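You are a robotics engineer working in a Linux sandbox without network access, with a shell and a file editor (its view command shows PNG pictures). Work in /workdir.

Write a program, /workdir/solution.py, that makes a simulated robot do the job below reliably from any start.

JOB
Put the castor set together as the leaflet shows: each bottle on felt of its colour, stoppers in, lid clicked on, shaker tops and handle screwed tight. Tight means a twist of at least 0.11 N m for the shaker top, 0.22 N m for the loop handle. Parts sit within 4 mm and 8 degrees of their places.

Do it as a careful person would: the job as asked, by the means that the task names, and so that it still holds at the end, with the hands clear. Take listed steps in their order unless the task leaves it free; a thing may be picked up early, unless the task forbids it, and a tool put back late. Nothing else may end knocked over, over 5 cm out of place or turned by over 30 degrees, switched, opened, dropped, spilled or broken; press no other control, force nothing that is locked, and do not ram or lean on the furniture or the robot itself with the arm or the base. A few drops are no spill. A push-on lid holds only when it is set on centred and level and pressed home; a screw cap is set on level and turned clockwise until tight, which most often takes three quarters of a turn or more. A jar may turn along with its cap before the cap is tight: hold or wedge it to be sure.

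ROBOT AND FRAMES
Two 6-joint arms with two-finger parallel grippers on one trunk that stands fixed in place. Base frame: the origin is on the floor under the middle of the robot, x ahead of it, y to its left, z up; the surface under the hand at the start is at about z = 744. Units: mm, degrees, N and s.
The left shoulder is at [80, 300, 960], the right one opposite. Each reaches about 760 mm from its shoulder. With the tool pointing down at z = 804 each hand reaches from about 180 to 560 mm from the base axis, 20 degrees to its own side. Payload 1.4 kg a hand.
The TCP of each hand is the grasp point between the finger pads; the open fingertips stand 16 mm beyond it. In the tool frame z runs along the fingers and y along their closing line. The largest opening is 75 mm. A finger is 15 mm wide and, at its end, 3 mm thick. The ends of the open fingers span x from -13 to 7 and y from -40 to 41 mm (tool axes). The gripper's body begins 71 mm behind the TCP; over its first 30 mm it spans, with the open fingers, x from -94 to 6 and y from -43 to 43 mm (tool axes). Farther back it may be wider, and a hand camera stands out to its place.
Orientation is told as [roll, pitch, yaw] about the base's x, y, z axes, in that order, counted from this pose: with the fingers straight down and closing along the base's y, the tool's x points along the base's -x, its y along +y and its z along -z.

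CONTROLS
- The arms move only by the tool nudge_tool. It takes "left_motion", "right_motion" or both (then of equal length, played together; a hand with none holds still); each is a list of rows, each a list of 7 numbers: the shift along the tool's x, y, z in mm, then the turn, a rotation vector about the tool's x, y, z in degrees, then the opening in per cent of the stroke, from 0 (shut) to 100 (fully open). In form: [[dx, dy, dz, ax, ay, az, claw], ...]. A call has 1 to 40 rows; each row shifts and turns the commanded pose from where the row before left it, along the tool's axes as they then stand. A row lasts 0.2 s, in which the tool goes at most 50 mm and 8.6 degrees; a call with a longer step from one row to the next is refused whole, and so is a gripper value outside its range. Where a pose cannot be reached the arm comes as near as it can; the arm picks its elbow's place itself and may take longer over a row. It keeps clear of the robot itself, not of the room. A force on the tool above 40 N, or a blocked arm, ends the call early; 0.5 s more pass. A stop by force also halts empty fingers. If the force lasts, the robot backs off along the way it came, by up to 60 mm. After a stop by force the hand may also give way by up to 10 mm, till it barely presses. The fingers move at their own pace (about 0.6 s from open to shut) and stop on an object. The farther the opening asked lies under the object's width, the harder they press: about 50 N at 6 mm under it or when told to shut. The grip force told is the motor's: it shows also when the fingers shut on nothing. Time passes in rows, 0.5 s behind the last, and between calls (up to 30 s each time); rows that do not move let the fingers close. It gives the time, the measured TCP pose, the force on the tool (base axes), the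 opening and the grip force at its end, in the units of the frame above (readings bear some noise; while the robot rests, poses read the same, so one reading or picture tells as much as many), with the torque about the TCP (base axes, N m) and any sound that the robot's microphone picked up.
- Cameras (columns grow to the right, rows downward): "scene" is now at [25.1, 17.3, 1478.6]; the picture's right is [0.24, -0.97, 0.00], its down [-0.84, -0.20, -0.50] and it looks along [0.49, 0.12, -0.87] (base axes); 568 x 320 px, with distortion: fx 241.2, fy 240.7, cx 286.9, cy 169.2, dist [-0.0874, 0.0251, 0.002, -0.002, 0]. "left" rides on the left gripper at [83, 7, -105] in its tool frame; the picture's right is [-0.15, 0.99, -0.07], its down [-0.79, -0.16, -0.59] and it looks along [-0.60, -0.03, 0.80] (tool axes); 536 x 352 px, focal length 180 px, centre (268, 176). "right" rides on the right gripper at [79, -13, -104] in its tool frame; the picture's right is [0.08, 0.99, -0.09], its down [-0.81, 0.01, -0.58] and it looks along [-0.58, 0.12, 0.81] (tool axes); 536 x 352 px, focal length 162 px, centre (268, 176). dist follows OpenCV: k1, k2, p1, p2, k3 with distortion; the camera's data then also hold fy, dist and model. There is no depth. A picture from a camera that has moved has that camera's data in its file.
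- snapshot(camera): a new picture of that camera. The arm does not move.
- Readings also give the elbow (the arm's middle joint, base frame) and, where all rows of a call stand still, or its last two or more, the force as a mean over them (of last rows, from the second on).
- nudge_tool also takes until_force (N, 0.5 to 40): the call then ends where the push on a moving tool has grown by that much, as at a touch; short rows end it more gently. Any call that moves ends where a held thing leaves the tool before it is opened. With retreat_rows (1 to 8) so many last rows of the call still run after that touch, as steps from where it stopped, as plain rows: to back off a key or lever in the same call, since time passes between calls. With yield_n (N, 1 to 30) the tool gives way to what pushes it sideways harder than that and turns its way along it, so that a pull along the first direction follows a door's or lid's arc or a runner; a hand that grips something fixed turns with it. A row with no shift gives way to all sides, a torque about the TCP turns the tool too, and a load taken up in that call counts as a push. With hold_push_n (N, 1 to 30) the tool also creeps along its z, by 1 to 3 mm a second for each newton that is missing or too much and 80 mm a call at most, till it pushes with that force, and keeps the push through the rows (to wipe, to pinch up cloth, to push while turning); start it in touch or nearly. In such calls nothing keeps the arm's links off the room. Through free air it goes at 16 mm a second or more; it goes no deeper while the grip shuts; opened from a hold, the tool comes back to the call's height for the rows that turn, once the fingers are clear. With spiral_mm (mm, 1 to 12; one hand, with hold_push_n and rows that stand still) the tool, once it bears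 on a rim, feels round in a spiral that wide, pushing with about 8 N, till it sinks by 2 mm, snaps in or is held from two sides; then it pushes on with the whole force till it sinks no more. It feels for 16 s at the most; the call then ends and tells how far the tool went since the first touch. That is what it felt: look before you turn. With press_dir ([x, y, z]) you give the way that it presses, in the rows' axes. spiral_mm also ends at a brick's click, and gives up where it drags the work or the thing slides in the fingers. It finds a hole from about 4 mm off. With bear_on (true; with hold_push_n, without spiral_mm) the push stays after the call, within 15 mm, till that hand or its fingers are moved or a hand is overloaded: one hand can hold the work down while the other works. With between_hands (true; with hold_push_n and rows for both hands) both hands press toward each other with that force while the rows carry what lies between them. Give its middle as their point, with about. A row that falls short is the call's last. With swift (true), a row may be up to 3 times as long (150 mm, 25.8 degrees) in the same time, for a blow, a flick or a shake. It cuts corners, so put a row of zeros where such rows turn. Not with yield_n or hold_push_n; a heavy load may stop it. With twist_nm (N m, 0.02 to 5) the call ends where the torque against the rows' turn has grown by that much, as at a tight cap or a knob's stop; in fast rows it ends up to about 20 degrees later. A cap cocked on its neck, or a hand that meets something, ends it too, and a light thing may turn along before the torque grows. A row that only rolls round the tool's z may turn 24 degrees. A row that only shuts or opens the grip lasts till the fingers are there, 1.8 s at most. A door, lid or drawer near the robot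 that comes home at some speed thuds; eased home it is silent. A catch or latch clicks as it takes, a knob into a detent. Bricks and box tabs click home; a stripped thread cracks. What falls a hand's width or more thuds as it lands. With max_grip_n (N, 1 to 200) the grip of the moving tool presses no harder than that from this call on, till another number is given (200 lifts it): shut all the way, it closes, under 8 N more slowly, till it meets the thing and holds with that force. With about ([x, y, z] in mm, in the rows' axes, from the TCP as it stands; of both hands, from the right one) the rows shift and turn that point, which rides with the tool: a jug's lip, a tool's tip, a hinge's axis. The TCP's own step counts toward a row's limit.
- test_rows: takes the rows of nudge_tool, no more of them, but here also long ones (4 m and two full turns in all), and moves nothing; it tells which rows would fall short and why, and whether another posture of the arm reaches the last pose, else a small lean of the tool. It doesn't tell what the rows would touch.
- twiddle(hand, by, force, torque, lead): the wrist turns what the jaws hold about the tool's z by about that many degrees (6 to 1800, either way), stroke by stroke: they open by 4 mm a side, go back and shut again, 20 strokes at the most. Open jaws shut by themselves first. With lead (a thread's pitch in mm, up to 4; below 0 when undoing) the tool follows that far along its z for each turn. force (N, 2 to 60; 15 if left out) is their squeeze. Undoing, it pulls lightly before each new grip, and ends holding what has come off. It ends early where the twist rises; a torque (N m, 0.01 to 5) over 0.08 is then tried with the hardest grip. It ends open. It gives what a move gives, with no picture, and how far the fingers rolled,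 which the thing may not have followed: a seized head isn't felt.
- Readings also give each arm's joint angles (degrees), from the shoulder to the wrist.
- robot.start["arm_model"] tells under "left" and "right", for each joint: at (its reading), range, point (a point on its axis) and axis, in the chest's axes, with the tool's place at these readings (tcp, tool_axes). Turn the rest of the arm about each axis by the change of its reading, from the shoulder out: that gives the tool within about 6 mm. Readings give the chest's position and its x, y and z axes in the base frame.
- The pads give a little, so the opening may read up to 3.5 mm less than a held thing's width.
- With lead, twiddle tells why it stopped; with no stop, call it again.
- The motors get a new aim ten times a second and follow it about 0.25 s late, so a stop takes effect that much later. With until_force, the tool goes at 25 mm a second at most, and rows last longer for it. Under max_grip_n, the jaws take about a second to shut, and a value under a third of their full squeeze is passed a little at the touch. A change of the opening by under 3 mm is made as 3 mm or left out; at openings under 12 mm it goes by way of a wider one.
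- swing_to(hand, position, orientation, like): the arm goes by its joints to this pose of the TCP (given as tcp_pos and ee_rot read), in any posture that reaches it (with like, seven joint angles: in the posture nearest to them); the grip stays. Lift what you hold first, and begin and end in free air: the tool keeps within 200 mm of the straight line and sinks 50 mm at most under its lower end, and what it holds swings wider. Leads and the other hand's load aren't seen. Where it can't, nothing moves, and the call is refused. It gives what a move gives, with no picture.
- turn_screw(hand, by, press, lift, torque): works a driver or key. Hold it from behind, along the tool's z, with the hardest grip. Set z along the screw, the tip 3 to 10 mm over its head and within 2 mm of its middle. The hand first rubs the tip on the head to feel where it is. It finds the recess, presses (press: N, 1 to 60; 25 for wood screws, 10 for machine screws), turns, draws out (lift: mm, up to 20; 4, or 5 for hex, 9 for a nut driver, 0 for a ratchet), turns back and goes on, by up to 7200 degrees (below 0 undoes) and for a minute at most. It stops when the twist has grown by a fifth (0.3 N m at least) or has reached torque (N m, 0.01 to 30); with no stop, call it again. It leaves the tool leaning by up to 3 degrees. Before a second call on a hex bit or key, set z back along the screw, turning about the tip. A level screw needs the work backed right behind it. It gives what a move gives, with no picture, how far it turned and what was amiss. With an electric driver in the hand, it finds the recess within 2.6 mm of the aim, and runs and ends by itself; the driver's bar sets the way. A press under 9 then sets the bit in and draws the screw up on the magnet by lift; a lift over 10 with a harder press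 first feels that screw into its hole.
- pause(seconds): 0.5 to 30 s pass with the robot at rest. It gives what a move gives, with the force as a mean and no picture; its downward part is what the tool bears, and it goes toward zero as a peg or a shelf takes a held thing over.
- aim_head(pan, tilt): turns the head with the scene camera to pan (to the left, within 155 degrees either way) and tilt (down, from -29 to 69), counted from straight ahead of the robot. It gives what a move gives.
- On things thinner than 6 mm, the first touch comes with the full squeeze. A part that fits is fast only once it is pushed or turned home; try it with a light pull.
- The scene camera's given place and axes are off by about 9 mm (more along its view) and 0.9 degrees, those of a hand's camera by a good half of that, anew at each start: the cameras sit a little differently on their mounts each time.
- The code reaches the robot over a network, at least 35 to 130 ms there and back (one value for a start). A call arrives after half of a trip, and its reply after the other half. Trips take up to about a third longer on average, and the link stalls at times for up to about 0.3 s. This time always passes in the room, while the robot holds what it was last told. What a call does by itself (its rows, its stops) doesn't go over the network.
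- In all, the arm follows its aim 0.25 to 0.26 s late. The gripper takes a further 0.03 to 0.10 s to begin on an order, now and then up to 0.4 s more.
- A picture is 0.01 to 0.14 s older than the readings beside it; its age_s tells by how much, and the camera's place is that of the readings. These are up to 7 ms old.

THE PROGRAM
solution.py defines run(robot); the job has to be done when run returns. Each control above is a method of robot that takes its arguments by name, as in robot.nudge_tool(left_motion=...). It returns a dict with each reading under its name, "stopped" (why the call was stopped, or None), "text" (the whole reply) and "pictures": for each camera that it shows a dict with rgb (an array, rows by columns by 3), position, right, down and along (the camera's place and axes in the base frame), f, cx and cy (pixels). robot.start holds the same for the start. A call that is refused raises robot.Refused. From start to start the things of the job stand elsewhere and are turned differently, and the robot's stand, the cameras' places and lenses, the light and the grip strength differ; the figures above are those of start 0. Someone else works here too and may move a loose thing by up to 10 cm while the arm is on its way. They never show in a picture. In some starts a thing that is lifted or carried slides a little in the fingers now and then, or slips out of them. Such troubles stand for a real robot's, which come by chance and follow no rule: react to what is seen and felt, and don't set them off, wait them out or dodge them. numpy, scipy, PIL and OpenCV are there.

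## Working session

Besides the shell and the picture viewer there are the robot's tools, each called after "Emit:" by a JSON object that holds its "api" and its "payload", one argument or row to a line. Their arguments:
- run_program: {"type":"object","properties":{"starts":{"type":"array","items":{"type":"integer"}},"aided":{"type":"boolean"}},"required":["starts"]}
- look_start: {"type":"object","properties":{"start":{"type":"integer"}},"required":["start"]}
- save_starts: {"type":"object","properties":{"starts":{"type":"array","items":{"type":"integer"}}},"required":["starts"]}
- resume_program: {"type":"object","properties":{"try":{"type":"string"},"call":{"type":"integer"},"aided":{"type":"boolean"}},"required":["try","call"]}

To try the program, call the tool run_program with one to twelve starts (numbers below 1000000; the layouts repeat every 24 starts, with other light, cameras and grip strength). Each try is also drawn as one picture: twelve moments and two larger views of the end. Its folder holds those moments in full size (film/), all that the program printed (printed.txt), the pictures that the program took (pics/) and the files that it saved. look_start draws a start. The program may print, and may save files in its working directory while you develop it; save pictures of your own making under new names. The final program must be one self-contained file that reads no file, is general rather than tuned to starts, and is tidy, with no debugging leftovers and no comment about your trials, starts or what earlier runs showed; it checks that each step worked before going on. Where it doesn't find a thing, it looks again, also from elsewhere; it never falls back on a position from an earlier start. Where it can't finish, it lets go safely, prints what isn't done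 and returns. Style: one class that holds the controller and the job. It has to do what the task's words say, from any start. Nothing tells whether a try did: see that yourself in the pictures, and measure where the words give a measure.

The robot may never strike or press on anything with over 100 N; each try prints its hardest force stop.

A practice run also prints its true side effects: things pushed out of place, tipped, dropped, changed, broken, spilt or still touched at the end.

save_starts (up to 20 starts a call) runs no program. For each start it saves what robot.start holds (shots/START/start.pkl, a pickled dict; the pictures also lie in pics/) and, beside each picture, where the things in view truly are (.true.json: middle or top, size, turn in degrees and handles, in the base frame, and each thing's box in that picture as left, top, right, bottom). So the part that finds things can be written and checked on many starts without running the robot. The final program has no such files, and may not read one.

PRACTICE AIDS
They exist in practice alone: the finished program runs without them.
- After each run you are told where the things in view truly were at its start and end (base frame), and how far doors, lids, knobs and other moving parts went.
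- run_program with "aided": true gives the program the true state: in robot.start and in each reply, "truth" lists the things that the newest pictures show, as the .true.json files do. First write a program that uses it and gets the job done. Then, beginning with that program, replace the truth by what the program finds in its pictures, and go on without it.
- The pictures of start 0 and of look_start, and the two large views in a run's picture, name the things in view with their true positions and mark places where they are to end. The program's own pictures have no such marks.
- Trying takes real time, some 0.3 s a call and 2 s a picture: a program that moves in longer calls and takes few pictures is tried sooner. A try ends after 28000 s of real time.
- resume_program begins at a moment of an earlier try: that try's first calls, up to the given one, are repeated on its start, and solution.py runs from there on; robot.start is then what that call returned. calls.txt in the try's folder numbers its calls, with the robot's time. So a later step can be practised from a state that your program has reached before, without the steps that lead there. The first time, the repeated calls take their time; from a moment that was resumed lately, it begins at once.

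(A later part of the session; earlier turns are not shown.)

View /workdir/v.png

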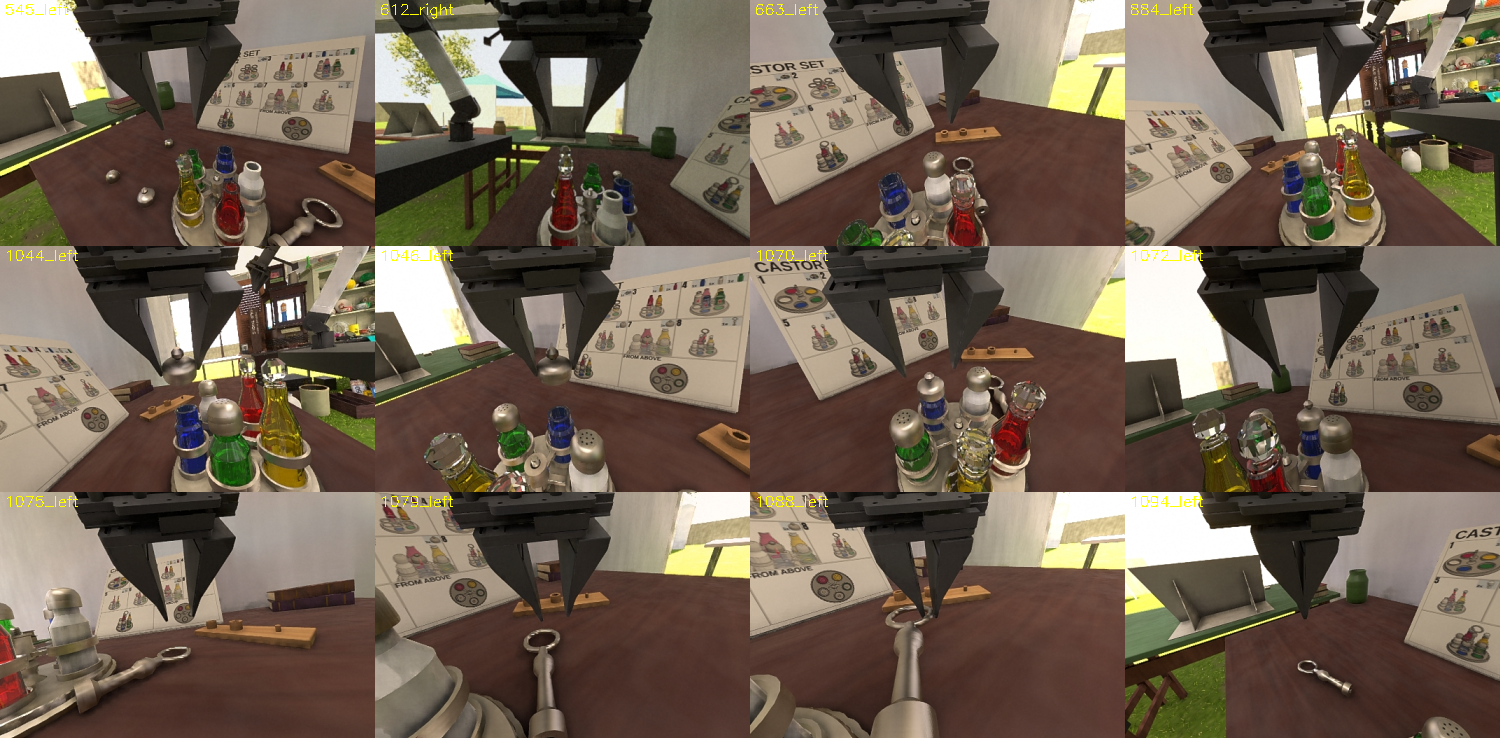

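```bash
cd /workdir; cat mk.sh; ls dev | tr '\n' ' '; cat dev/full.py; cat dev/scene.py | head -60; ls dev/*ev*.py; cat src/e_fit.py
```

```text
#!/bin/bash
cd /workdir; if [ -z "$1" ]; then cat src/[a-z]_*.py > solution.py; else cat src/[a-y]_*.py dev/harness.py dev/dev2.py dev/$1.py > solution.py; fi; python3 -m py_compile solution.py && wc -l solution.py
H.pkl a1.py a10.py a11.py a12.py a13.py a14.py a15.py a16.py a17.py a18.py a19.py a2.py a20.py a21.py a22.py a23.py a24.py a25.py a26.py a27.py a28.py a29.py a3.py a30.py a31.py a32.py a33.py a34.py a35.py a4.py a40.py a41.py a42.py a43.py a44.py a45.py a46.py a5.py a50.py a51.py a52.py a53.py a54.py a55.py a56.py a57.py a58.py a6.py a7.py a8.py a9.py b1.py b10.py b11.py b12.py b2.py b3.py b4.py b5.py b6.py b7.py b8.py b9.py base.py c1.py c10.py c11.py c12.py c13.py c14.py c15.py c16.py c17.py c18.py c19.py c2.py c20.py c21.py c22.py c3.py c4.py c5.py c6.py c7.py c8.py c9.py chk.py dev2.py devhead.py drag.py e1.py e10.py e11.py e12.py e13.py e14.py e15.py e15s.py e16.py e16s.py e2.py e20.py e3.py e4.py e5.py e6.py e7.py e8.py e9.py ed.py fake.py full.py harness.py held.pkl lib.py mc.py mp.py p_plan_skew.bak part.py res.py scene.py sfm.py sfm6.pkl slip.py smoke.py solution_043.py.bak solution_049.py.bak solution_050.py.bak solution_051.py.bak sv t.py util.py v10b.pkl v6.pkl def main(robot): Dev(Tap(robot)).run()
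from fake import *
def scene(k):
    s=CastorJob(Fake(k));T=truth(k);st=T[0];s.scale=st['size'][0]/180;s.table=st['foot_top_z'][0]
    if os.path.exists(f'/workdir/dev/sv/d{k}.pkl'):
        d=pickle.load(open(f'/workdir/dev/sv/d{k}.pkl','rb'));s.leaflet,s.back,s.scenery=d['leaflet'],d['back'],d['scenery']
    else:
        d=None;foot=vec(max(760,st['centre'][0]+230),st['centre'][1],s.table);s.leaflet=foot+box((-230,230),(-10,315),(-4,0))@np.array([[0,1,0],[.4,0,.92],[-.92,0,.4]]);s.back=vec(-1,0,0,30-foot[0]);s.scenery=np.vstack([s.scenery,skin_of([s.leaflet],5)])
    for t in T:
        n=NAMES.get(t['name']);c=[x for x in s.things.values() if x.name.split()[0]==n and x.pose is None]
        if not c: continue
        x=c[0];x.pose=pose_of([*t['centre'][:2],t['foot_top_z'][0]],rotation(UP*(t['yaw']+dict(stand=54,frame=-18).get(n,0)))*s.scale)
        if n=='handle':
            R=rotation(UP*t['yaw'])@rotation([t['tilt'],0,0])*s.scale;x.pose=pose_of(t['centre']-R@UP*69,R)
            if d: x.pose=shifted(d['things']['handle'].pose,t['centre']-apply(d['things']['handle'].pose,UP*69))
    s.mark_ground();return s
def tilt(P): return round(np.degrees(np.arctan2(-P[2,0],-P[2,2])))
def upto(k,name):
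    s=scene(k)
    for n in STEPS:
        if n==name: return s
        s.things[n].pose=s.goal_of(s.things[n]);s.things[n].done=True
        if 'top' in n: s.things[n].pose[2,3]-=5.3*s.scale
def plan(s,mark=None):
    im=np.full((380,560,3),255,np.uint8)
    def dots(P,c):
        u=np.c_[(620-P[:,1])/2,(820-P[:,0])/2].astype(int);u=u[(u>=0).all(1)&(u<[560,380]).all(1)];im[u[:,1],u[:,0]]=c
    dots(s.scenery,(150,150,150))
    for t in s.known(): dots(skin_now(t),(255,0,0) if t.name==mark else (0,0,255) if t.shape.height>60 else (0,140,0))
    return im
dev/dev2.py
dev/devhead.py
# ---------------------------------------------------------------- fitting outlines to pictures

EDGE_UNIT = 8192.0                                        # a full edge, in the whole numbers in which edges are kept


def sample(image, pixels):
    """Bilinear look-up; zero outside the image."""
    flat = np.ascontiguousarray(pixels, np.float32).reshape(-1, 2)
    grid = np.resize(flat, (-(-len(flat) // 1024), 1024, 2))
    values = cv2.remap(image, grid, None, cv2.INTER_LINEAR).reshape((-1,) + image.shape[2:])
    return values[:len(flat)].reshape(pixels.shape[:-1] + image.shape[2:])


def edge_field(view, blur):
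    """Edge direction as a doubled angle, scaled by the edge's strength against its surroundings."""
    if blur not in view.edges:
        rgb = cv2.GaussianBlur(np.sqrt(view.rgb.astype(np.float32) + 8), (0, 0), blur)
        grey = rgb.mean(2, keepdims=True)
        mixed = grey + 2.0 * (rgb - grey)
        gx, gy = cv2.Scharr(mixed, -1, 1, 0) / 32, cv2.Scharr(mixed, -1, 0, 1) / 32
        xx, xy, yy = (gx * gx).mean(2), (gx * gy).mean(2), (gy * gy).mean(2)
        strength = np.sqrt(xx + yy) + 1e-6
        around = cv2.GaussianBlur(cv2.dilate(strength, np.ones((5, 5))), (0, 0), 1.5 * blur)
        gain = EDGE_UNIT * view.clear / (strength * (around + 0.12 / blur))
        view.edges[blur] = np.int16(np.dstack([xx - yy, 2 * xy]) * gain[..., None])
    return view.edges[blur]


def hull_of(view, points):
    """A convex piece as the view sees it, or None where it is not in front of the camera."""
    pixels = project(view, points)
    front = pixels[:, 0] > -1e4
    if front.sum() < 3:
        return None
    points, pixels = points[front], pixels[front]
    order = cv2.convexHull(pixels.astype(np.float32), returnPoints=False).ravel()
    corners = pixels[order]
    sides = np.roll(corners, -1, 0) - corners
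    normals = unit(sides[:, ::-1] * [1, -1])
    return Record(points=points[order], corners=corners, sides=length(sides), normals=normals,
                  offsets=(normals * corners).sum(1), depth=length(points.mean(0) - view.pose[:3, 3]))


def hulls_of(view, pieces, pose):
    return [hull for hull in (hull_of(view, apply(pose, piece)) for piece in pieces) if hull]


def outside(hull, pixels):
    return (pixels @ hull.normals.T - hull.offsets).max(1)


def paint(view, hulls, grow=0):
    mask = np.zeros(view.rgb.shape[:2], np.uint8)
    for hull in hulls:
        cv2.fillConvexPoly(mask, np.round(hull.corners * 8).astype(np.int32), 1, cv2.LINE_8, 3)
    return cv2.dilate(mask, np.ones((2 * grow + 1, 2 * grow + 1))) > 0


def outline(view, shape, pose, covers=()):
    """Visible points of a shape's silhouette and wires, with their normals in the picture."""
    hulls = hulls_of(view, shape.solids, pose)
    points, normals = [np.zeros((0, 3))], [np.zeros((0, 2))]
    for hull in hulls:
        run = np.r_[0, np.cumsum(hull.sides)]
        at = np.arange(0, run[-1] - 0.1, max(1.5, run[-1] / 120))
        side = np.searchsorted(run, at, "right") - 1
        share = ((at - run[side]) / hull.sides[side])[:, None]
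        along = hull.points[side] * (1 - share) + np.roll(hull.points, -1, 0)[side] * share
        beyond = project(view, along) + 0.2 * hull.normals[side]
        bare = np.ones(len(along), bool)
        for other in hulls:
            bare &= outside(other, beyond) > 0
        points.append(along[bare])
        normals.append(hull.normals[side][bare])
    for wire in shape.wires:
        wire = apply(pose, wire)
        pixels = project(view, wire)
        across = unit(np.gradient(pixels.mean(1), axis=0))[:, ::-1] * [1, -1]
        for side in (1, -1)[:wire.shape[1]]:
            along = wire[np.arange(len(wire)), (side * (pixels * across[:, None]).sum(2)).argmax(1)]
            bare = np.ones(len(along), bool)
            for hull in hulls if wire.shape[1] > 1 else ():
                bare &= (outside(hull, project(view, along)) > 0) | (length(along - view.pose[:3, 3]) < hull.depth)
            points.append(along[bare])
            normals.append(across[bare])
    points, normals = np.vstack(points), np.vstack(normals)
    if not len(points):
        return points, normals
    pixels, depth = project(view, points), length(points - view.pose[:3, 3])
    seen = sample(view.clear, pixels) > 0
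    for hull in covers:
        seen &= (outside(hull, pixels) > 1) | (depth < hull.depth)
    return points[seen], normals[seen]


def agreement(view, points, normals, changes, blur):
    """How well the edges lie along an outline, summed over its points, after each of many changes of pose."""
    if not len(points):
        return np.zeros(len(changes))
    camera = (inverse(view.pose) @ changes)[:, :3].astype(np.float32)
    local = camera.reshape(-1, 4) @ np.c_[points, np.ones(len(points))].T.astype(np.float32)
    x, y, z = np.swapaxes(local.reshape(len(changes), 3, -1), 0, 1)
    gain = np.float32(view.f) / np.maximum(z, 1)
    field = cv2.remap(edge_field(view, blur), x * gain + float(view.centre[0]), y * gain + float(view.centre[1]),
                      cv2.INTER_LINEAR)
    nx, ny = normals.T.astype(np.float32)
    return np.float32(field).reshape(len(changes), -1) @ np.c_[nx * nx - ny * ny, 2 * nx * ny].ravel() / EDGE_UNIT


def covers_in(view, things):
    return [hull for thing in things for hull in hulls_of(view, thing.shape.pieces, thing.pose)]


def support(view, shape, pose, others=()):
    """The mean edge agreement of a shape in one view, give or take 2 mm; None if too little of it is in sight."""
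    points, normals = outline(view, shape, pose, covers_in(view, others))
    moves = pose_of(box(*[np.linspace(-2, 2, 7)] * 2, [0]) @ view.pose[:3, :3].T)
    return agreement(view, points, normals, moves, 0.75).max() / len(points) if len(points) > 20 else None


def fit_shape(views, shape, pose, reach, others=(), pivot=None, axes=np.eye(3), trust=0.0):
    """Moves a shape until its outline lies on the edges of all views.

    reach holds how far to search: shift along and turn about the axes, and per cent of size.
    trust is what a change by the whole reach costs.  The score is the mean edge agreement.
    """
    reach = np.r_[reach, np.zeros(7 - len(reach))].astype(float)
    pivot = pose[:3, 3] if pivot is None else pivot
    covers = [covers_in(view, others) for view in views]
    random = np.random.default_rng(0)

    def changes(steps):
        turn = Rotation.from_rotvec(steps[:, 3:6] @ axes.T, degrees=True).as_matrix()
        change = np.tile(np.eye(4), (len(steps), 1, 1))
        change[:, :3, :3] = turn * (1 + steps[:, 6, None, None] / 100)
        change[:, :3, 3] = pivot + steps[:, :3] @ axes.T - change[:, :3, :3] @ pivot
        return change

    def scorer(step, blur, most):
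        base = changes(step[None])[0]
        outlines = [outline(view, shape, base @ pose, cover) for view, cover in zip(views, covers)]
        count = sum(len(points) for points, _ in outlines)
        skip = count // most + 1

        def scores(steps):
            change = changes(steps) @ inverse(base)
            return sum(agreement(view, points[::skip], normals[::skip], change, blur)
                       for view, (points, normals) in zip(views, outlines)) * skip / max(count, 30)
        return scores, count

    def cost(steps):
        return trust * ((steps / np.maximum(reach, 1e-9)) ** 2).sum(1)

    crowd = np.vstack([np.zeros(7), random.uniform(-1, 1, (1500, 7)) * reach])
    best = crowd[:1]
    for blur, rounds in ((1.6, (40, 30, 20)), (0.75, (25, 20, 15, 12)), (0.75, (12, 10, 10, 8))):
        scores, count = scorer(best[0], blur, 600 if blur > 1 else 2000)
        for kept in rounds:
            best = crowd[np.argsort(cost(crowd) - scores(crowd))[:kept]]
            a, b, c = best[random.integers(kept, size=(3, 300))]
            jitter = random.normal(size=(300, 7)) * reach * random.uniform(0, 0.06 * blur ** 2, (300, 1))
            crowd = np.vstack([best, np.clip(a + (b - c) * random.uniform(0, 1, (300, 1)) + jitter, -reach, reach)])
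    return Record(pose=changes(best[:1])[0] @ pose, step=best[0], score=scores(best[:1])[0], count=count)
```

```bash
cd /workdir; cat runs/051_start223/pics/1410_left.json; echo; for f in a54 a55 a56; do echo "## $f"; cat dev/$f.py; done; cat dev/base.py | head -60; nproc; free -g | head -2
```

```text
{"position": [497.0, 335.7, 1002.6], "right": [0.9747, -0.2103, 0.0756], "down": [-0.1481, -0.3545, 0.9233], "along": [-0.1674, -0.9111, -0.3766], "f": 192.6, "cx": 268.0, "cy": 176.0, "age_s": 0.039}
## a54
from scene import *
import json
s=upto(3,'lid');a=s.arms['right']
for n in(1319,1412):
    j=json.load(open(f'/workdir/runs/050_start219/pics/{n}_right.json'));C=pose_of(j['position'],np.array([j['right'],j['down'],j['along']]).T);T=C@inverse(a.mount)
    print(n,'cam',C[:3,3],'tool',T[:3,3],tilt(T),'az of cam',heading(C[:3,3]-vec(509,167,0)),length((C[:3,3]-vec(509,167,0))[:2]))
h=s.things['handle'];g=s.goal_of(h)
t,p,h.pose=s.plan_carry(h,g);t,p,_=s.plan_carry(h,g);a=t.arm;print(a.hand,tilt(p.tool),p.cost,apply(p.tool,a.mount[:3,3]))
poses=turned(p.tool,np.multiply.outer(np.arange(0,120,7.5),-UP),g[:3,3]);O=s.obstacles(a,h)
print(s.rate_poses(a,poses,36,0,O));print(s.clearance(a,solve_joints(a,poses,3),O,23))
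s=upto(1,'handle');h=s.things['handle'];m=middle_of('handle',h.pose);h.pose=shifted(turned(h.pose,UP*37,m),vec(762,-237,m[2])-m)
print('foot',h.pose[:3,3],'loop',apply(h.pose,UP*112),'leaflet',s.leaflet[[1,3,5,7]])
for name,O in(('all',{k:s.obstacles(a,h) for k,a in s.arms.items()}),('none',{k:cKDTree([[0,0,0]]) for k in s.arms})):
    c=sorted(s.rate_grips(h,h.pose,LIFT,2,O),key=lambda c:c.cost);print(name,sum(x.cost<1e9 for x in c),[(x.arm.hand,round(x.width),tilt(x.tool),round(min(x.cost,999))) for x in c[:5]])
## a55
from lib import *
R=np.random.default_rng(0)
for run in sys.argv[1:]:
    V=list(seen(run).values())[-5:];P=V[-1].poses;true=P['stand']
    names=[n for n in STEPS if n!='handle']
    shape=joined([SHAPES['stand']]+[SHAPES[PARTS[n]] for n in names],inverse(true)@np.array([true]+[P[n] for n in names]))
    t0=time.time();o=[run,'alone %d'%(100*refine(V,'stand',true,[],3).score),'joined %d'%(100*fit_shape(V,shape,true,[3,3,4,0,0,3]).score)]
    for d,y in((30,18),(70,-25)):
        b=shifted(true@spins(y),bearing(R.uniform(0,360))*d)
        sp=spread(((-110,-110),(110,110)),3,0)+b[:3,3];sc=scan(V,shape,b[:3,:3],sp)
        F=[fit_shape(V,shape,pose_of(sp[i],b[:3,:3]),[12,12,4,0,0,36]) for i in peaks(sp,sc,3,15)]
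        o+=['| near %d'%(100*fit_shape(V,shape,b,[12,12,4,0,0,12]).score),'/%d'%(100*refine(V,'stand',b,[],12).score)]+['%d:%.0f,%.0f'%(100*f.score,length((f.pose-true)[:2,3]),wrap(heading(f.pose[:3,0])-heading(true[:3,0]))) for f in F]
    print(*o,round(time.time()-t0),flush=True)
## a56
from lib import *
import lib
R=np.random.default_rng(0);F=[];f0=lib.fit_shape
def rec(*a,**k): F.append(f0(*a,**k));return F[-1]
lib.fit_shape=rec
for run in sys.argv[1:]:
    V=seen(run);C=calls(run);groups=[];cur=[]
    for n,v in V.items():
        if 'views_about' in C[n].st and len(cur)<5: cur.append(v)
        else:
            if cur: groups.append(cur)
            cur=[v] if 'views_about' in C[n].st else []
    out=[]
    for g in (groups[::2]+[cur])[-6:]:
        if not g: continue
        s=last(run,g[0].n)
        for k,t in s.things.items(): t.pose=g[0].poses[k];t.done&=t.pose is not None
        st=s.things['stand'];k=sum(t.done for t in s.known())
        if k<2 or st.pose is None: continue
        true=st.pose.copy();F.clear();s.follow_stand(g);o='%d: %d c%d'%(k,100*F[0].score,F[0].count)
        o+=' ph%d'%max([0]+[100*f.score for f in F if length((f.pose-true)[:2,3])>12 and f.count>1500])
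        if length(st.pose-true).max()>0: o+=' MOVED %.0f'%length((st.pose-true)[:2,3])
        ch=shifted(true@spins(R.uniform(-30,30)),bearing(R.uniform(0,360))*R.uniform(15,100))@inverse(st.pose)
        for t in [st]+[t for t in s.known() if t.done]: t.pose=ch@t.pose
        s.follow_stand(g);out.append(o+' e%.0f,%.0f'%(length((st.pose-true)[:2,3]),wrap(heading(st.pose[:3,0])-heading(true[:3,0]))))
    print(run,' | '.join(out),flush=True)
import time, pickle, os
import numpy as np, cv2
from scipy.spatial.transform import Rotation as Rot
from scipy.optimize import least_squares
DOWN=np.diag([-1.,1.,-1.])
def rv(v): return cv2.Rodrigues(np.radians(np.asarray(v,float)))[0]
def lg(R): return np.degrees(Rot.from_matrix(R).as_rotvec())
def tool_R(az,tilt,roll=0):
    return rv([0,0,az])@rv([0,-tilt,0])@DOWN@rv([0,0,roll])
def eul2R(e): return Rot.from_euler('xyz',e,degrees=True).as_matrix()@DOWN
def R2eul(R): return Rot.from_matrix(R@DOWN).as_euler('xyz',degrees=True)
J=[0,1,3,4,5,6]
class Arm:
    def __init__(s,m,chest=(0,0,960.)):
        s.at=np.array(m['at'])[J]; s.rng=np.array(m['range'])[J]
        s.pt=np.array(m['point'])[J]+chest; s.ax=np.array(m['axis'])[J]; s.ax/=np.linalg.norm(s.ax,axis=1)[:,None]
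        s.tcp=np.array(m['tcp'])+chest; s.R=np.array(m['tool_axes']).T
    def fk(s,q,full=False):
        R=np.eye(3);t=np.zeros(3);P=[];A=[]
        for i in range(6):
            P.append(R@s.pt[i]+t);A.append(R@s.ax[i])
            Ri=rv(s.ax[i]*(q[i]-s.at[i]))
            t=t+R@(s.pt[i]-Ri@s.pt[i]);R=R@Ri
        p=R@s.tcp+t
        if full: return p,R@s.R,np.array(P),np.array(A)
        return p,R@s.R
    def ik(s,p,R,q):
        q=np.array(q,float)
        for it in range(60):
            pp,RR,P,A=s.fk(q,True)
            e=np.r_[p-pp,np.radians(lg(R@RR.T))*200]
            if np.linalg.norm(e)<0.05: return q,True
            Jm=np.c_[np.cross(A,pp-P),A*200].T
            dq=np.degrees(np.linalg.solve(Jm.T@Jm+25*np.eye(6),Jm.T@e))
            q=np.clip(q+dq*min(1,20/np.abs(dq).max()),s.rng[:,0],s.rng[:,1])
        return q,False
class X:
    def __init__(s,robot):
        s.r=robot; s.last=robot.start; s.log=[]
        s.cmd={h:s.pose(h) for h in ('left','right')}
        s.claw={h:s.last[h+'_grip_width']/.75 for h in s.cmd}
        s.rec('start',robot.start)
    def rec(s,tag,r,pic=None):
        s.last=r
        d={k:v for k,v in r.items() if k!='pictures'}; d['tag']=tag; d['cmd']=dict(s.cmd)
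        if pic: d['pic']=dict(r['pictures'][pic]); d['cam']=pic
        s.log.append(d)
    def pose(s,h): return np.array(s.last[h+'_tcp_pos']),eul2R(s.last[h+'_ee_rot'])
    def rows(s,h,p,R,step=40,astep=7):
        p0,R0=s.cmd[h]; w=lg(R0.T@R); n=max(1,int(np.ceil(max(np.linalg.norm(p-p0)/step,np.linalg.norm(w)/astep))))
        return [[*map(float,(R0@rv(w*i/n)).T@(p-p0)/n),*map(float,w/n),min(100,s.claw[h])] for i in range(n)]
    def move(s,h,p,R=None,claw=None,step=40,astep=7,pr=True,**k):
        p=np.array(p,float)
        if R is None: R=s.cmd[h][1]
        if claw is not None: s.claw[h]=claw
        t=time.time()
        r=s.r.nudge_tool(**{h+'_motion':s.rows(h,p,R,step,astep)},**k); s.cmd[h]=(p,R); s.rec('move',r)
        pm,Rm=s.pose(h)
        if pr: print(h,'t',r['time_s'],'rt %.1f'%(time.time()-t),'p',p.round(0),'err',(pm-p).round(1),lg(Rm@R.T).round(1),'F',r[h+'_wrist_force'],r[h+'_wrist_torque'],r[h+'_grip_width'],r['stopped'])
        return r
2
               total        used        free      shared  buff/cache   available
Mem:               3           0           3           0           0           3
```

```bash
cd /workdir; cat src/b_arm.py | sed -n 1,249p; sed -n 1,70p src/c_cam.py
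```

```text
# ---------------------------------------------------------------- arm model

JOINTS = [0, 1, 3, 4, 5, 6]
STRAIGHT_AHEAD = vec(0, 0, 90, 0, 90, 0)
FULL_OPENING = 75.0
STIFFNESS = np.radians(vec(80, 80, 80, 10, 10, 10))     # N m per degree of lag
FRICTION = vec(0.42, 0.5, 0.6, 1.1, 1.0, 0.85)         # lag of a sliding joint ...
FRICTION_PER_NM = vec(0.1, 0.125, 0.1, 0.4, 0.5, 0.5)   # ... and how it grows with the load
HOLDING_LEAD = 0.55                                     # share of it that keeps a resting joint's play taken up
PRESSING_LEAD = vec(0.55, 1, 0.8, 0.4, 0.55, 0.55)      # shares that make the stiff joints give way first
AIM_NOISE = vec(0.55, 0.55, 0.55, 0.1, 0.1, 0.1)        # scatter of the tool's aim from call to call
RUN_UP = vec(0.5, 0.7, 1.0, 1.0, 0.7, 0.7)              # the least step that surely makes a joint slide
PITCH_JOINTS = vec(0, 1, 1, 1, 0, 0) > 0
SWING = vec(1, 1, 0.9, 0.8, 0.7, 0.6)                   # how much a degree of each joint counts in a way's length
PARKED = vec(-35, -25, 85, 75, 90, 0)
DETOURS = np.c_[[40, 90, 150, 40, 90, 150, 200, 120], [0, 0, 0, 25, 50, 60, 90, 150], np.zeros(8)]   # up, in, aside
TABLE_LEEWAY = 5.0                                      # the table's height is better known than other obstacles
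# Calibration vector: joint zeros, flex per N m and backlash, then the camera's and the base's offsets.
JOINT_ERRORS, CAM_SHIFT, CAM_TURN, BASE_SHIFT, BASE_TURN = (
    slice(0, 18), slice(18, 21), slice(21, 24), slice(24, 27), slice(27, 30))
CAL_PRIOR = np.r_[np.zeros(6), 0.07, 0.05, 0.05, 0.3, 0.3, 0.3, 0.13, 0.12, 0.12, 0.11, 0.1, 0.06, np.zeros(12)]
CAL_SIGMA = np.r_[0.01, 1, 1, 3, 2, 2, 0.03, 0.03, 0.03, 0.12, 0.12, 0.12, np.full(6, 0.05),
                  3.5, 3.5, 3.5, 0.35, 0.35, 0.35, 20, 20, 20, 2, 2, 2]
SLACK_SIGMA = 0.04                                      # what the calibration leaves open of a joint's angle


def read_pose(reading, hand):
    axes = Rotation.from_euler("xyz", reading[hand + "_ee_rot"], degrees=True).as_matrix()
    return pose_of(reading[hand + "_tcp_pos"], axes @ TOOL_DOWN)


def make_arm(start, hand):
    model, chest = start["arm_model"][hand], np.array(start["chest position"])
    angles = np.array(model["at"])[JOINTS]
    arm = Record(
        hand=hand, reference=angles, limits=np.array(model["range"], float)[JOINTS],
        axes=unit(np.array(model["axis"])[JOINTS]), points=np.array(model["point"])[JOINTS] + chest,
        tool=pose_of(np.array(model["tcp"]) + chest, orthonormal(np.array(model["tool_axes"]).T)),
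        mount=inverse(read_pose(start, hand)) @ told_pose(start["pictures"][hand]), cal=CAL_PRIOR.copy(),
        motors=angles.copy(), aim=angles.copy(), way=np.ones(6),
        lags=np.r_[FRICTION, np.zeros(7)], lag_doubt=np.diag(np.r_[np.full(12, 0.2 ** 2), 0]),
        opening=start[hand + "_grip_width"], claw=FULL_OPENING, held=None, grip=None)
    arm.command = arm.tool
    arm.tool, arm.points, arm.axes = chain(arm, STRAIGHT_AHEAD)
    arm.reference = STRAIGHT_AHEAD
    arm.limits[0, 1] = 80                                 # the arm stays clear of the head's mast
    arm.limits[2, 0] = 24                                 # the elbow stays bent
    return arm


def chain(arm, q):
    """Tool pose, and a point and the direction of each joint axis."""
    turns = rotation((q - arm.reference)[..., None] * arm.axes)
    r, t, points, axes = np.broadcast_to(np.eye(3), q.shape[:-1] + (3, 3)), np.zeros(3), [], []
    for j in range(6):
        points.append(r @ arm.points[j] + t)
        axes.append(r @ arm.axes[j])
        r = r @ turns[..., j, :, :]
        t = points[j] - r @ arm.points[j]
    return pose_of(t, r) @ arm.tool, np.stack(points, -2), np.stack(axes, -2)


def jacobian(points, axes, at):
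    """Shift (mm) and turn (degrees) at a point for one degree of each joint."""
    return np.vstack([np.radians(skew(axes) @ (at - points)[..., None])[..., 0].T, axes.T])


def solve_joints(arm, poses, margin=3.0):
    """Link angles for true tool poses; NaN where a motor would come within the margin of its stop."""
    motion = inverse(arm_base(arm)) @ poses @ inverse(arm.tool)
    centre = vec(*arm.points[4, :2], arm.points[5, 2])
    wrist = apply(motion, centre) - arm.points[0]
    axes = rotation(-heading(wrist)[..., None] * UP) @ motion[..., :3, :3]
    pitch = np.arctan2(-axes[..., 2, 0], axes[..., 0, 0])
    yaw, roll = np.arcsin(np.clip(axes[..., 1, 0], -1, 1)), np.arctan2(-axes[..., 1, 2], axes[..., 1, 1])
    # In the arm's upright plane, as complex numbers: outwards and down.
    shoulder, upper, fore, last = np.diff(np.vstack([arm.points[:4], centre]) @ [1, 0, -1j])
    span = length(wrist[..., :2]) - 1j * wrist[..., 2] - shoulder - last * np.exp(1j * pitch)
    cosine = (abs(span) ** 2 - abs(upper) ** 2 - abs(fore) ** 2) / (2 * abs(upper * fore))
    elbow = np.arccos(np.clip(cosine, -1, 1)) - np.angle(fore / upper)
    lean = np.angle(span) - np.angle(upper + fore * np.exp(1j * elbow))
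    q = np.stack([np.radians(heading(wrist)), lean, elbow, pitch - lean - elbow, yaw, roll], -1)
    q = STRAIGHT_AHEAD + wrap(np.degrees(q)) * np.sign(arm.axes.sum(1))
    room = np.minimum(q - arm.cal[:6] - arm.limits[:, 0], arm.limits[:, 1] - q + arm.cal[:6])
    return np.where(room.min(-1, keepdims=True) > margin, q, np.nan)


def read_motors(arm, reading):
    """Motor angles, refined by the tool position, which is told more finely."""
    q = np.array(reading[arm.hand + "_joint angles"])[JOINTS]
    now, points, axes = chain(arm, q)
    told = read_pose(reading, arm.hand)
    weights = vec(0.4, 0.4, 0.4, 1, 1, 1)
    error = np.r_[told[:3, 3] - now[:3, 3], turn_of(told[:3, :3] @ now[:3, :3].T)] * weights
    jac = jacobian(points, axes, now[:3, 3]) * weights[:, None]
    return q + np.linalg.solve(jac.T @ jac + np.eye(6), jac.T @ error)


def holding_torque(arm, q):
    """Torque (N m) with which each motor carries the arm's weight."""
    tool, p, axes = chain(arm, q)
    links = [(1.3, (p[1] + p[2]) / 2), (1.0, (p[2] + p[3]) / 2), (0.47, 0.3 * p[3] + 0.7 * p[4]),
             (0.4, p[5]), (0.7, apply(tool, [-35, 0, -95]))]
    torque = np.zeros(6)
    for j, (mass, centre) in enumerate(links, 2):
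        lever = centre - p[:j]
        torque[:j] += 9.81e-3 * mass * (axes[:j, 0] * lever[:, 1] - axes[:j, 1] * lever[:, 0])
    return torque


def joint_error_basis(arm, motors, lag):
    """Maps the joint part of the calibration vector to link angle minus motor angle."""
    torque = holding_torque(arm, motors) + STIFFNESS * lag
    return np.hstack([np.eye(6), -np.diag(torque), -np.diag(np.tanh(torque / 0.08))])


def link_angles(arm, motors, lag):
    return motors + joint_error_basis(arm, motors, lag) @ arm.cal[JOINT_ERRORS]


def camera_mount(arm):
    return pose_of(arm.mount[:3, 3] + arm.cal[CAM_SHIFT], rotation(arm.cal[CAM_TURN]) @ arm.mount[:3, :3])


def arm_base(arm):
    """Takes the arm model's frame to the frame of the table."""
    return shifted(turned(np.eye(4), arm.cal[BASE_TURN], arm.points[0]), arm.cal[BASE_SHIFT])


def joints_now(arm):
    return link_angles(arm, arm.motors, arm.aim - arm.motors)


def tool_at(arm, q):
    return arm_base(arm) @ chain(arm, q)[0]


def tool_now(arm):
    return tool_at(arm, joints_now(arm))


def tool_jacobian(arm, q, local=(0, 0, 0)):
    tool, points, axes = chain(arm, q)
    turn = arm_base(arm)[:3, :3]
    return block_diag(turn, turn) @ jacobian(points, axes, apply(tool, local))


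def friction(arm, q):
    return arm.lags[:6] + FRICTION_PER_NM * np.abs(holding_torque(arm, q))


def push_lag(arm, q, force, local=(0, 0, 0)):
    """The lag with which the motors exert a force at a point of the tool."""
    return tool_jacobian(arm, q, local)[:3].T @ np.degrees(force) / 1000 / STIFFNESS


def weight_lag(arm, q):
    return push_lag(arm, q, UP, apply(arm.grip, UP * arm.held.shape.height / 2)) if arm.held else np.zeros(6)


def resting_lag(arm, q):
    return arm.lags[6:12] + arm.lags[12] * weight_lag(arm, q)


def expect_weight(arm, weight):
    arm.lag_doubt[12], arm.lag_doubt[:, 12] = 0, 0
    arm.lags[12], arm.lag_doubt[12, 12] = weight, (0.4 * weight) ** 2


def learn_lags(arm, slid):
    """Kalman update of friction, bias and held weight from the joints that have just slid freely."""
    q = joints_now(arm)
    spread = np.linalg.pinv(tool_jacobian(arm, q)) * AIM_NOISE
    noise = (spread @ spread.T + 0.06 ** 2 * np.eye(6))[slid][:, slid]
    model = np.c_[np.diag(arm.way), np.eye(6), weight_lag(arm, q)][slid]
    surprise = (arm.aim - arm.motors - arm.way * friction(arm, q) - resting_lag(arm, q))[slid]
    weight = inverse(model @ arm.lag_doubt @ model.T + noise)
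    if surprise @ weight @ surprise < 80:
        gain = arm.lag_doubt @ model.T @ weight
        arm.lags += gain @ surprise
        arm.lag_doubt -= gain @ model @ arm.lag_doubt
    arm.lag_doubt[6:12, 6:12] += 0.02 ** 2 * np.eye(6)


def aim_for(arm, q, lead):
    """The motors' aim that holds the links at q while leading them by so many degrees."""
    lag = lead + resting_lag(arm, q)
    return 2 * q - link_angles(arm, q, lag) + lag


def eased(rows):
    """Shares of a way that start and end gently."""
    t = np.linspace(0, 1, int(rows) + 3)[1:]
    return t - 0.12 * np.sin(2 * np.pi * t)


def run_up(jac):
    """A small step of all joints that lowers the tool a little and hardly moves it sideways."""
    steps = box(*[(1, -1)] * 6) * RUN_UP
    steps = steps[steps[:, 0] > 0]
    shifts = [(steps * group) @ jac[:3].T for group in (PITCH_JOINTS, ~PITCH_JOINTS)]
    return steps[sum(length(shift[:, :2]) + 3 * np.maximum(shift[:, 2], 0) for shift in shifts).argmin()]


def finger_thickness(z):
    return np.interp(z, [-57, 16], [24, 3])


def finger_back(z):
    return np.interp(z, [-56, -49, -32, 16], [-93, -68, -42, -8])


def hand_pieces(opening):
    """Convex pieces of the fingers and the gripper's body, in the tool's frame."""
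    fingers = [np.array([(x, side * (opening / 2 + y), z) for z in levels
                         for x in (7, finger_back(z)) for y in (0, finger_thickness(z))])
               for side in (1, -1) for levels in ((16, -32), (-32, -57, -72))]
    return fingers + [np.array(list(itertools.product((7, -94), (-50, 50), (-68, -130))), float)]


def gripper_balls(opening):
    """Balls (x, y, z, radius) in the tool's frame that cover the gripper."""
    balls = [(x, y, -86, 24) for x in (-75, -45, -12) for y in (-34, 0, 34)] + [(-44, 0, -115, 34), (-44, 0, -165, 45)]
    for z in (14.5, 9, 3, -4, -13, -24, -37, -52, -63):
        r = finger_thickness(z) / 2
        for x in np.linspace(7 - r, finger_back(z) + r, int((7 - finger_back(z)) / (r + 4)) + 1):
            balls += [(x, side * (opening / 2 + r), z, r) for side in (1, -1)]
    return np.array(balls)


def arm_balls(arm, path, opening, cargo=()):
    """Centres (for each set of link angles) and radii of the balls that cover forearm, hand, camera and cargo."""
    tool, points, _ = chain(arm, path)
    camera = apply(camera_mount(arm), [0, 0, -12])
    bracket = np.c_[np.linspace([0, 0, -122], camera, 5), [10, 10, 10, 10, 21]]
    balls = np.vstack([gripper_balls(opening), bracket, *cargo])
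    centres = balls[:, :3] @ np.swapaxes(tool[:, :3, :3], 1, 2) + tool[:, None, :3, 3]
    links = np.array([[0, 0, 1], [0, 1, 0], [0.3, 0.7, 0], [0.6, 0.4, 0], [1, 0, 0]]) @ points[:, 2:5]
    return apply(arm_base(arm), np.concatenate([centres, links], 1)), np.r_[balls[:, 3], np.full(5, 52)]


def cargo_of(arm):
    if arm.held is None:
        return ()
    shape = arm.held.shape
    points = apply(arm.grip, thinned(shape.skin, max(shape.height, 2 * shape.radius) / 9))
    return np.c_[points, np.full(len(points), 2)]


# ---------------------------------------------------------------- cameras and calibration

def told_pose(picture):
    return pose_of(picture["position"], orthonormal(np.c_[picture["right"], picture["down"], picture["along"]]))


def make_view(picture, arm):
    """A picture of a hand's camera together with all that fixes the camera's pose."""
    view = Record(rgb=np.ascontiguousarray(picture["rgb"], np.uint8), f=picture["f"],
                  centre=vec(picture["cx"], picture["cy"]), arm=arm, motors=arm.motors.copy(),
                  basis=joint_error_basis(arm, arm.motors, arm.aim - arm.motors), slack=np.zeros(6), edges={})
    place_view(view)
    view.clear = np.uint8(~paint(view, hulls_of(view, hand_pieces(arm.opening), view.tool), 3))
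    return view


def place_view(view):
    """Sets the view's pose; returns its derivatives by the arm's calibration and by its own slack."""
    arm = view.arm
    tool, points, axes = chain(arm, view.motors + view.basis @ arm.cal[JOINT_ERRORS] + view.slack)
    base = arm_base(arm)
    view.tool = base @ tool
    view.pose = view.tool @ camera_mount(arm)
    points = apply(base, points)
    jac = jacobian(points, axes @ base[:3, :3].T, view.pose[:3, 3])
    return np.hstack([jac @ view.basis, block_diag(view.tool[:3, :3], view.tool[:3, :3]), np.eye(6, 3),
                      jacobian(points[[0, 0, 0]], np.eye(3), view.pose[:3, 3])]), jac


def project(view, points):
    local = (points - view.pose[:3, 3]) @ view.pose[:3, :3]
    depth = local[..., 2:]
    return np.where(depth > 5, local[..., :2] / np.maximum(depth, 5) * view.f + view.centre, -1e4)


def rays(view, pixels):
    xy = (np.asarray(pixels, float) - view.centre) / view.f
    return unit(np.concatenate([xy, np.ones_like(xy[..., :1])], -1) @ view.pose[:3, :3].T)


def at_height(view, pixels, z):
    d = rays(view, pixels)
    return view.pose[:3, 3] + d * (z - view.pose[2, 3]) / np.minimum(d[..., 2:], -1e-3)


def sight(tool, spots):
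    """Roughly how well a hand's camera shows spots; its fingers hide one side of the picture."""
    x, y, z = (apply(inverse(tool), spots) - [80, 0, -105]).T
    distance = np.sqrt(x * x + y * y + z * z)
    return ((x < 0.1 * z) & (x > -0.8 * z) & (abs(y) < 0.7 * distance)) * np.minimum(280 / distance, 1) ** 2


def find_features(view):
    grey = cv2.cvtColor(view.rgb, cv2.COLOR_RGB2GRAY)
    sift = cv2.SIFT_create(1500, 3, 0.01, enable_precise_upscale=True)
    keys, codes = sift.detectAndCompute(grey, cv2.erode(view.clear, np.ones((7, 7))))
    keep = [i for i, key in enumerate(keys) if key.size < 10]
    if not keep:
        return np.zeros((0, 2)), np.zeros((0, 128), np.float32)
    return np.array([keys[i].pt for i in keep]), np.sqrt(codes[keep] / codes[keep].sum(1, keepdims=True))


def match_features(view_a, view_b, features_a, features_b, calibrated):
    """Index pairs of features that show the same point."""
    (pixels_a, codes_a), (pixels_b, codes_b) = features_a, features_b
    none = np.zeros((0, 2), int)
    if min(len(codes_a), len(codes_b)) < 20:
        return none
    rays_a, rays_b = rays(view_a, pixels_a).astype(np.float32), rays(view_b, pixels_b).astype(np.float32)
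    base = unit(view_b.pose[:3, 3] - view_a.pose[:3, 3]).astype(np.float32)
```

```bash
cd /workdir/dev; export OPENBLAS_NUM_THREADS=1; cat lib.py | head -50; sed -n 1,30p fake.py; ls ../runs | grep -E '^(043|044|049|050|051)' | tr '\n' ' '; df -h /workdir | tail -1
```

```text
from util import *
import time,os
_src=''.join(open(f).read() for f in sorted(glob.glob('/workdir/src/[a-y]_*.py')));open('/tmp/all.py','w').write(_src);exec(compile(_src,'/tmp/all.py','exec'))
np.set_printoptions(suppress=True,linewidth=200,precision=2)
def plane(v,o,ex,ey,xr,yr,px,grid=10,gam=.8):
    X,Y=np.meshgrid(np.arange(xr[0],xr[1],1/px),np.arange(yr[1],yr[0],-1/px))
    uv=project(v,o+X[...,None]*ex+Y[...,None]*ey).astype(np.float32)
    im=(255*(cv2.remap(v.rgb,uv,None,cv2.INTER_CUBIC)/255)**gam).astype(np.uint8)
    if grid:
      for x in np.arange(-300,300,grid):
        for y in np.arange(-300,300,grid): cv2.circle(im,(int(round((x-xr[0])*px)),int(round((yr[1]-y)*px))),1,(0,255,255) if x%50 and y%50 else (255,0,255),-1)
    return im
def side(v,o,s,xr,yr,px,grid=10):
    d=unit((o-v.pose[:3,3])*[1,1,0]);return plane(v,o,np.cross(d,UP)*s,UP*s,xr,yr,px,grid)
def overlay(v,items,size=300,pad=12,others=()):
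    P=[project(v,outline(v,sh,po,[h for t in others for h in hulls_of(v,t.shape.pieces,t.pose)])[0]) for sh,po in items]
    A=np.vstack(P)
    if len(A)==0: return np.zeros((size,size,3),np.uint8)
    c=(A.max(0)+A.min(0))/2;k=size/(np.ptp(A,axis=0).max()+2*pad)
    sg=-1 if v.arm else 1
    im=cv2.warpAffine(v.rgb,np.c_[np.eye(2)*k*sg,size/2-sg*k*c],(size,size),flags=cv2.INTER_CUBIC);im=(255*(im/255)**.8).astype(np.uint8)
    for p,col in zip(P,[(0,255,255),(255,0,255),(255,255,0),(0,255,0)]*5):
        u=np.clip(np.round((p-c)*k*sg+size/2).astype(int),0,size-2);im[u[:,1],u[:,0]]=col;im[u[:,1],u[:,0]+1]=col
    return im
sys.path.insert(0,'/workdir');from tr import truth
NAMES={'castor stand':'stand','bottle frame':'frame','red vinegar bottle':'red','yellow oil bottle':'yellow','green pepper shaker':'green','white salt shaker':'white','blue mustard jar':'blue','glass stopper':'stopper','shaker top':'top','mustard lid':'lid','loop handle':'handle','stopper holder':'holder'}
KIND=dict(red='bottle',yellow='bottle',green='shaker',white='shaker',blue='jar')
def job(path,name='cal'):
    n,d=pickle.load(open(glob.glob(f'/workdir/runs/{path}/{name}.pkl')[-1],'rb'));s=CastorJob.__new__(CastorJob);s.__dict__=d;s.mishaps=(RuntimeError,);return s
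SV=(1,3,10,15,2,5,7,14,20,22,23)
def sv(k):
    s=CastorJob.__new__(CastorJob);s.__dict__=pickle.load(open(f'/workdir/dev/sv/{k}.pkl','rb'));return s
def merged(V,pose,ex,ey,o,xr,yr,px,n=5,grid=10):
    o=apply(pose,o);return np.mean([plane(v,o,pose[:3,:3]@ex,pose[:3,:3]@ey,xr,yr,px,grid) for v in best_views(V,o,n)],0).astype(np.uint8)
def seen(run):
    out=[];f=open(f'/workdir/runs/{run}/views.pkl','rb')
    while True:
        try: v=pickle.load(f)
        except EOFError: return {v.n:v for v in out}
        v.rgb=cv2.imdecode(v.rgb,1);v.arm=True;v.edges={};v.clear=(~paint(v,hulls_of(v,hand_pieces(v.opening),v.tool),3)).astype(np.uint8);out.append(v)
def show(v,names,size=300,pad=12):
    return overlay(v,[(SHAPES[PARTS[n]],v.tool@v.grip if v.held==n else v.poses[n]) for n in names],size,pad)
def tilt(P): return round(np.degrees(np.arctan2(-P[2,0],-P[2,2])))
def calls(run):
    out={};f=open(f'/workdir/runs/{run}/calls.pkl','rb')
    while True:
        try: c=Record(**pickle.load(f));out[c.n]=c
        except EOFError: return out
def state(s,c):
    for h,a in s.arms.items():
from lib import *
class Fake:
    Refused=KeyError
    def __init__(s,k):
        s.start=pickle.load(open(f'/workdir/shots/{k}/start.pkl','rb'));s.a={h:make_arm(s.start,h) for h in HANDS};s.t=0;s.n=0;s.width={h:0 for h in HANDS};s.truth=[]
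    def read(s,text=''):
        r=dict(stopped=None,text=text,time_s=s.t,pictures={})
        for h,a in s.a.items():
            T=chain(a,a.motors)[0];q=np.zeros(7);q[JOINTS]=a.motors
            r.update({h+'_tcp_pos':list(T[:3,3]),h+'_ee_rot':list(Rotation.from_matrix(T[:3,:3]@TOOL_DOWN.T).as_euler('xyz',degrees=True)),h+'_joint angles':list(q),h+'_grip_width':max(a.claw,s.width[h]),h+'_wrist_force':[0,0,0],h+'_mean force':[0,0,0],h+'_wrist_torque':[0,0,0],h+'_grip_force':0})
        return r
    def nudge_tool(s,**k):
        s.n+=1;text=''
        for h,a in s.a.items():
            R=np.array(k.get(h+'_motion',[]))
            if not len(R): continue
            assert len(R)<=40 and np.isfinite(R).all() and length(R[:,:3]).max()<=50 and length(R[:,3:6]).max()<=8.6 and 0<=R[:,6].min() and R[:,6].max()<=100
            C=[]
            for r in R: a.command=a.command@pose_of(r[:3],rotation(r[3:6]));C.append(a.command);s.t+=.2;a.claw=r[6]*.75
            a.limits[2,0]=15
            for q in solve_joints(a,np.array(C),0):
                if np.isnan(q[0]): text='out of reach';print('FAKE out of reach');break
                f=friction(a,q);a.motors=np.clip(a.motors,q-f,q+f)
        s.t+=.6;return s.read(text)
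    def swing_to(s,hand,**k): s.n+=1;a=s.a[hand];a.command=chain(a,a.motors)[0];return s.read()
    def pause(s,seconds): s.n+=1;s.t+=seconds;return s.read()
    def snapshot(s,camera): s.n+=1;s.t+=.1;return dict(pictures={camera:s.start['pictures'][camera]},text='',stopped=None)
if __name__=='__main__':
    W=job('020_start10').W;calibrate=lambda *a:(W,np.zeros(48))
    s=CastorJob(Fake(10));import lib;lib.calibrate=calibrate;s.survey();print(len(s.views),s.robot.t)
043_start144 043_start145 043_start148 043_start149 043_start151 043_start153 043_start154 043_start156 043_start157 043_start160 043_start163 043_start164 044_start170 044_start171 044_start174 044_start176 044_start179 044_start182 044_start183 044_start185 044_start186 044_start189 044_start190 044_start191 049_start171 049_start190 050_start216 050_start217 050_start219 050_start221 050_start224 050_start227 050_start229 050_start230 050_start232 050_start235 050_start236 050_start238 051_start218 051_start220 051_start222 051_start223 051_start225 051_start226 051_start228 051_start231 051_start233 051_start234 051_start241 051_start243 /dev/vda        252G   22G   60G  27% /
```

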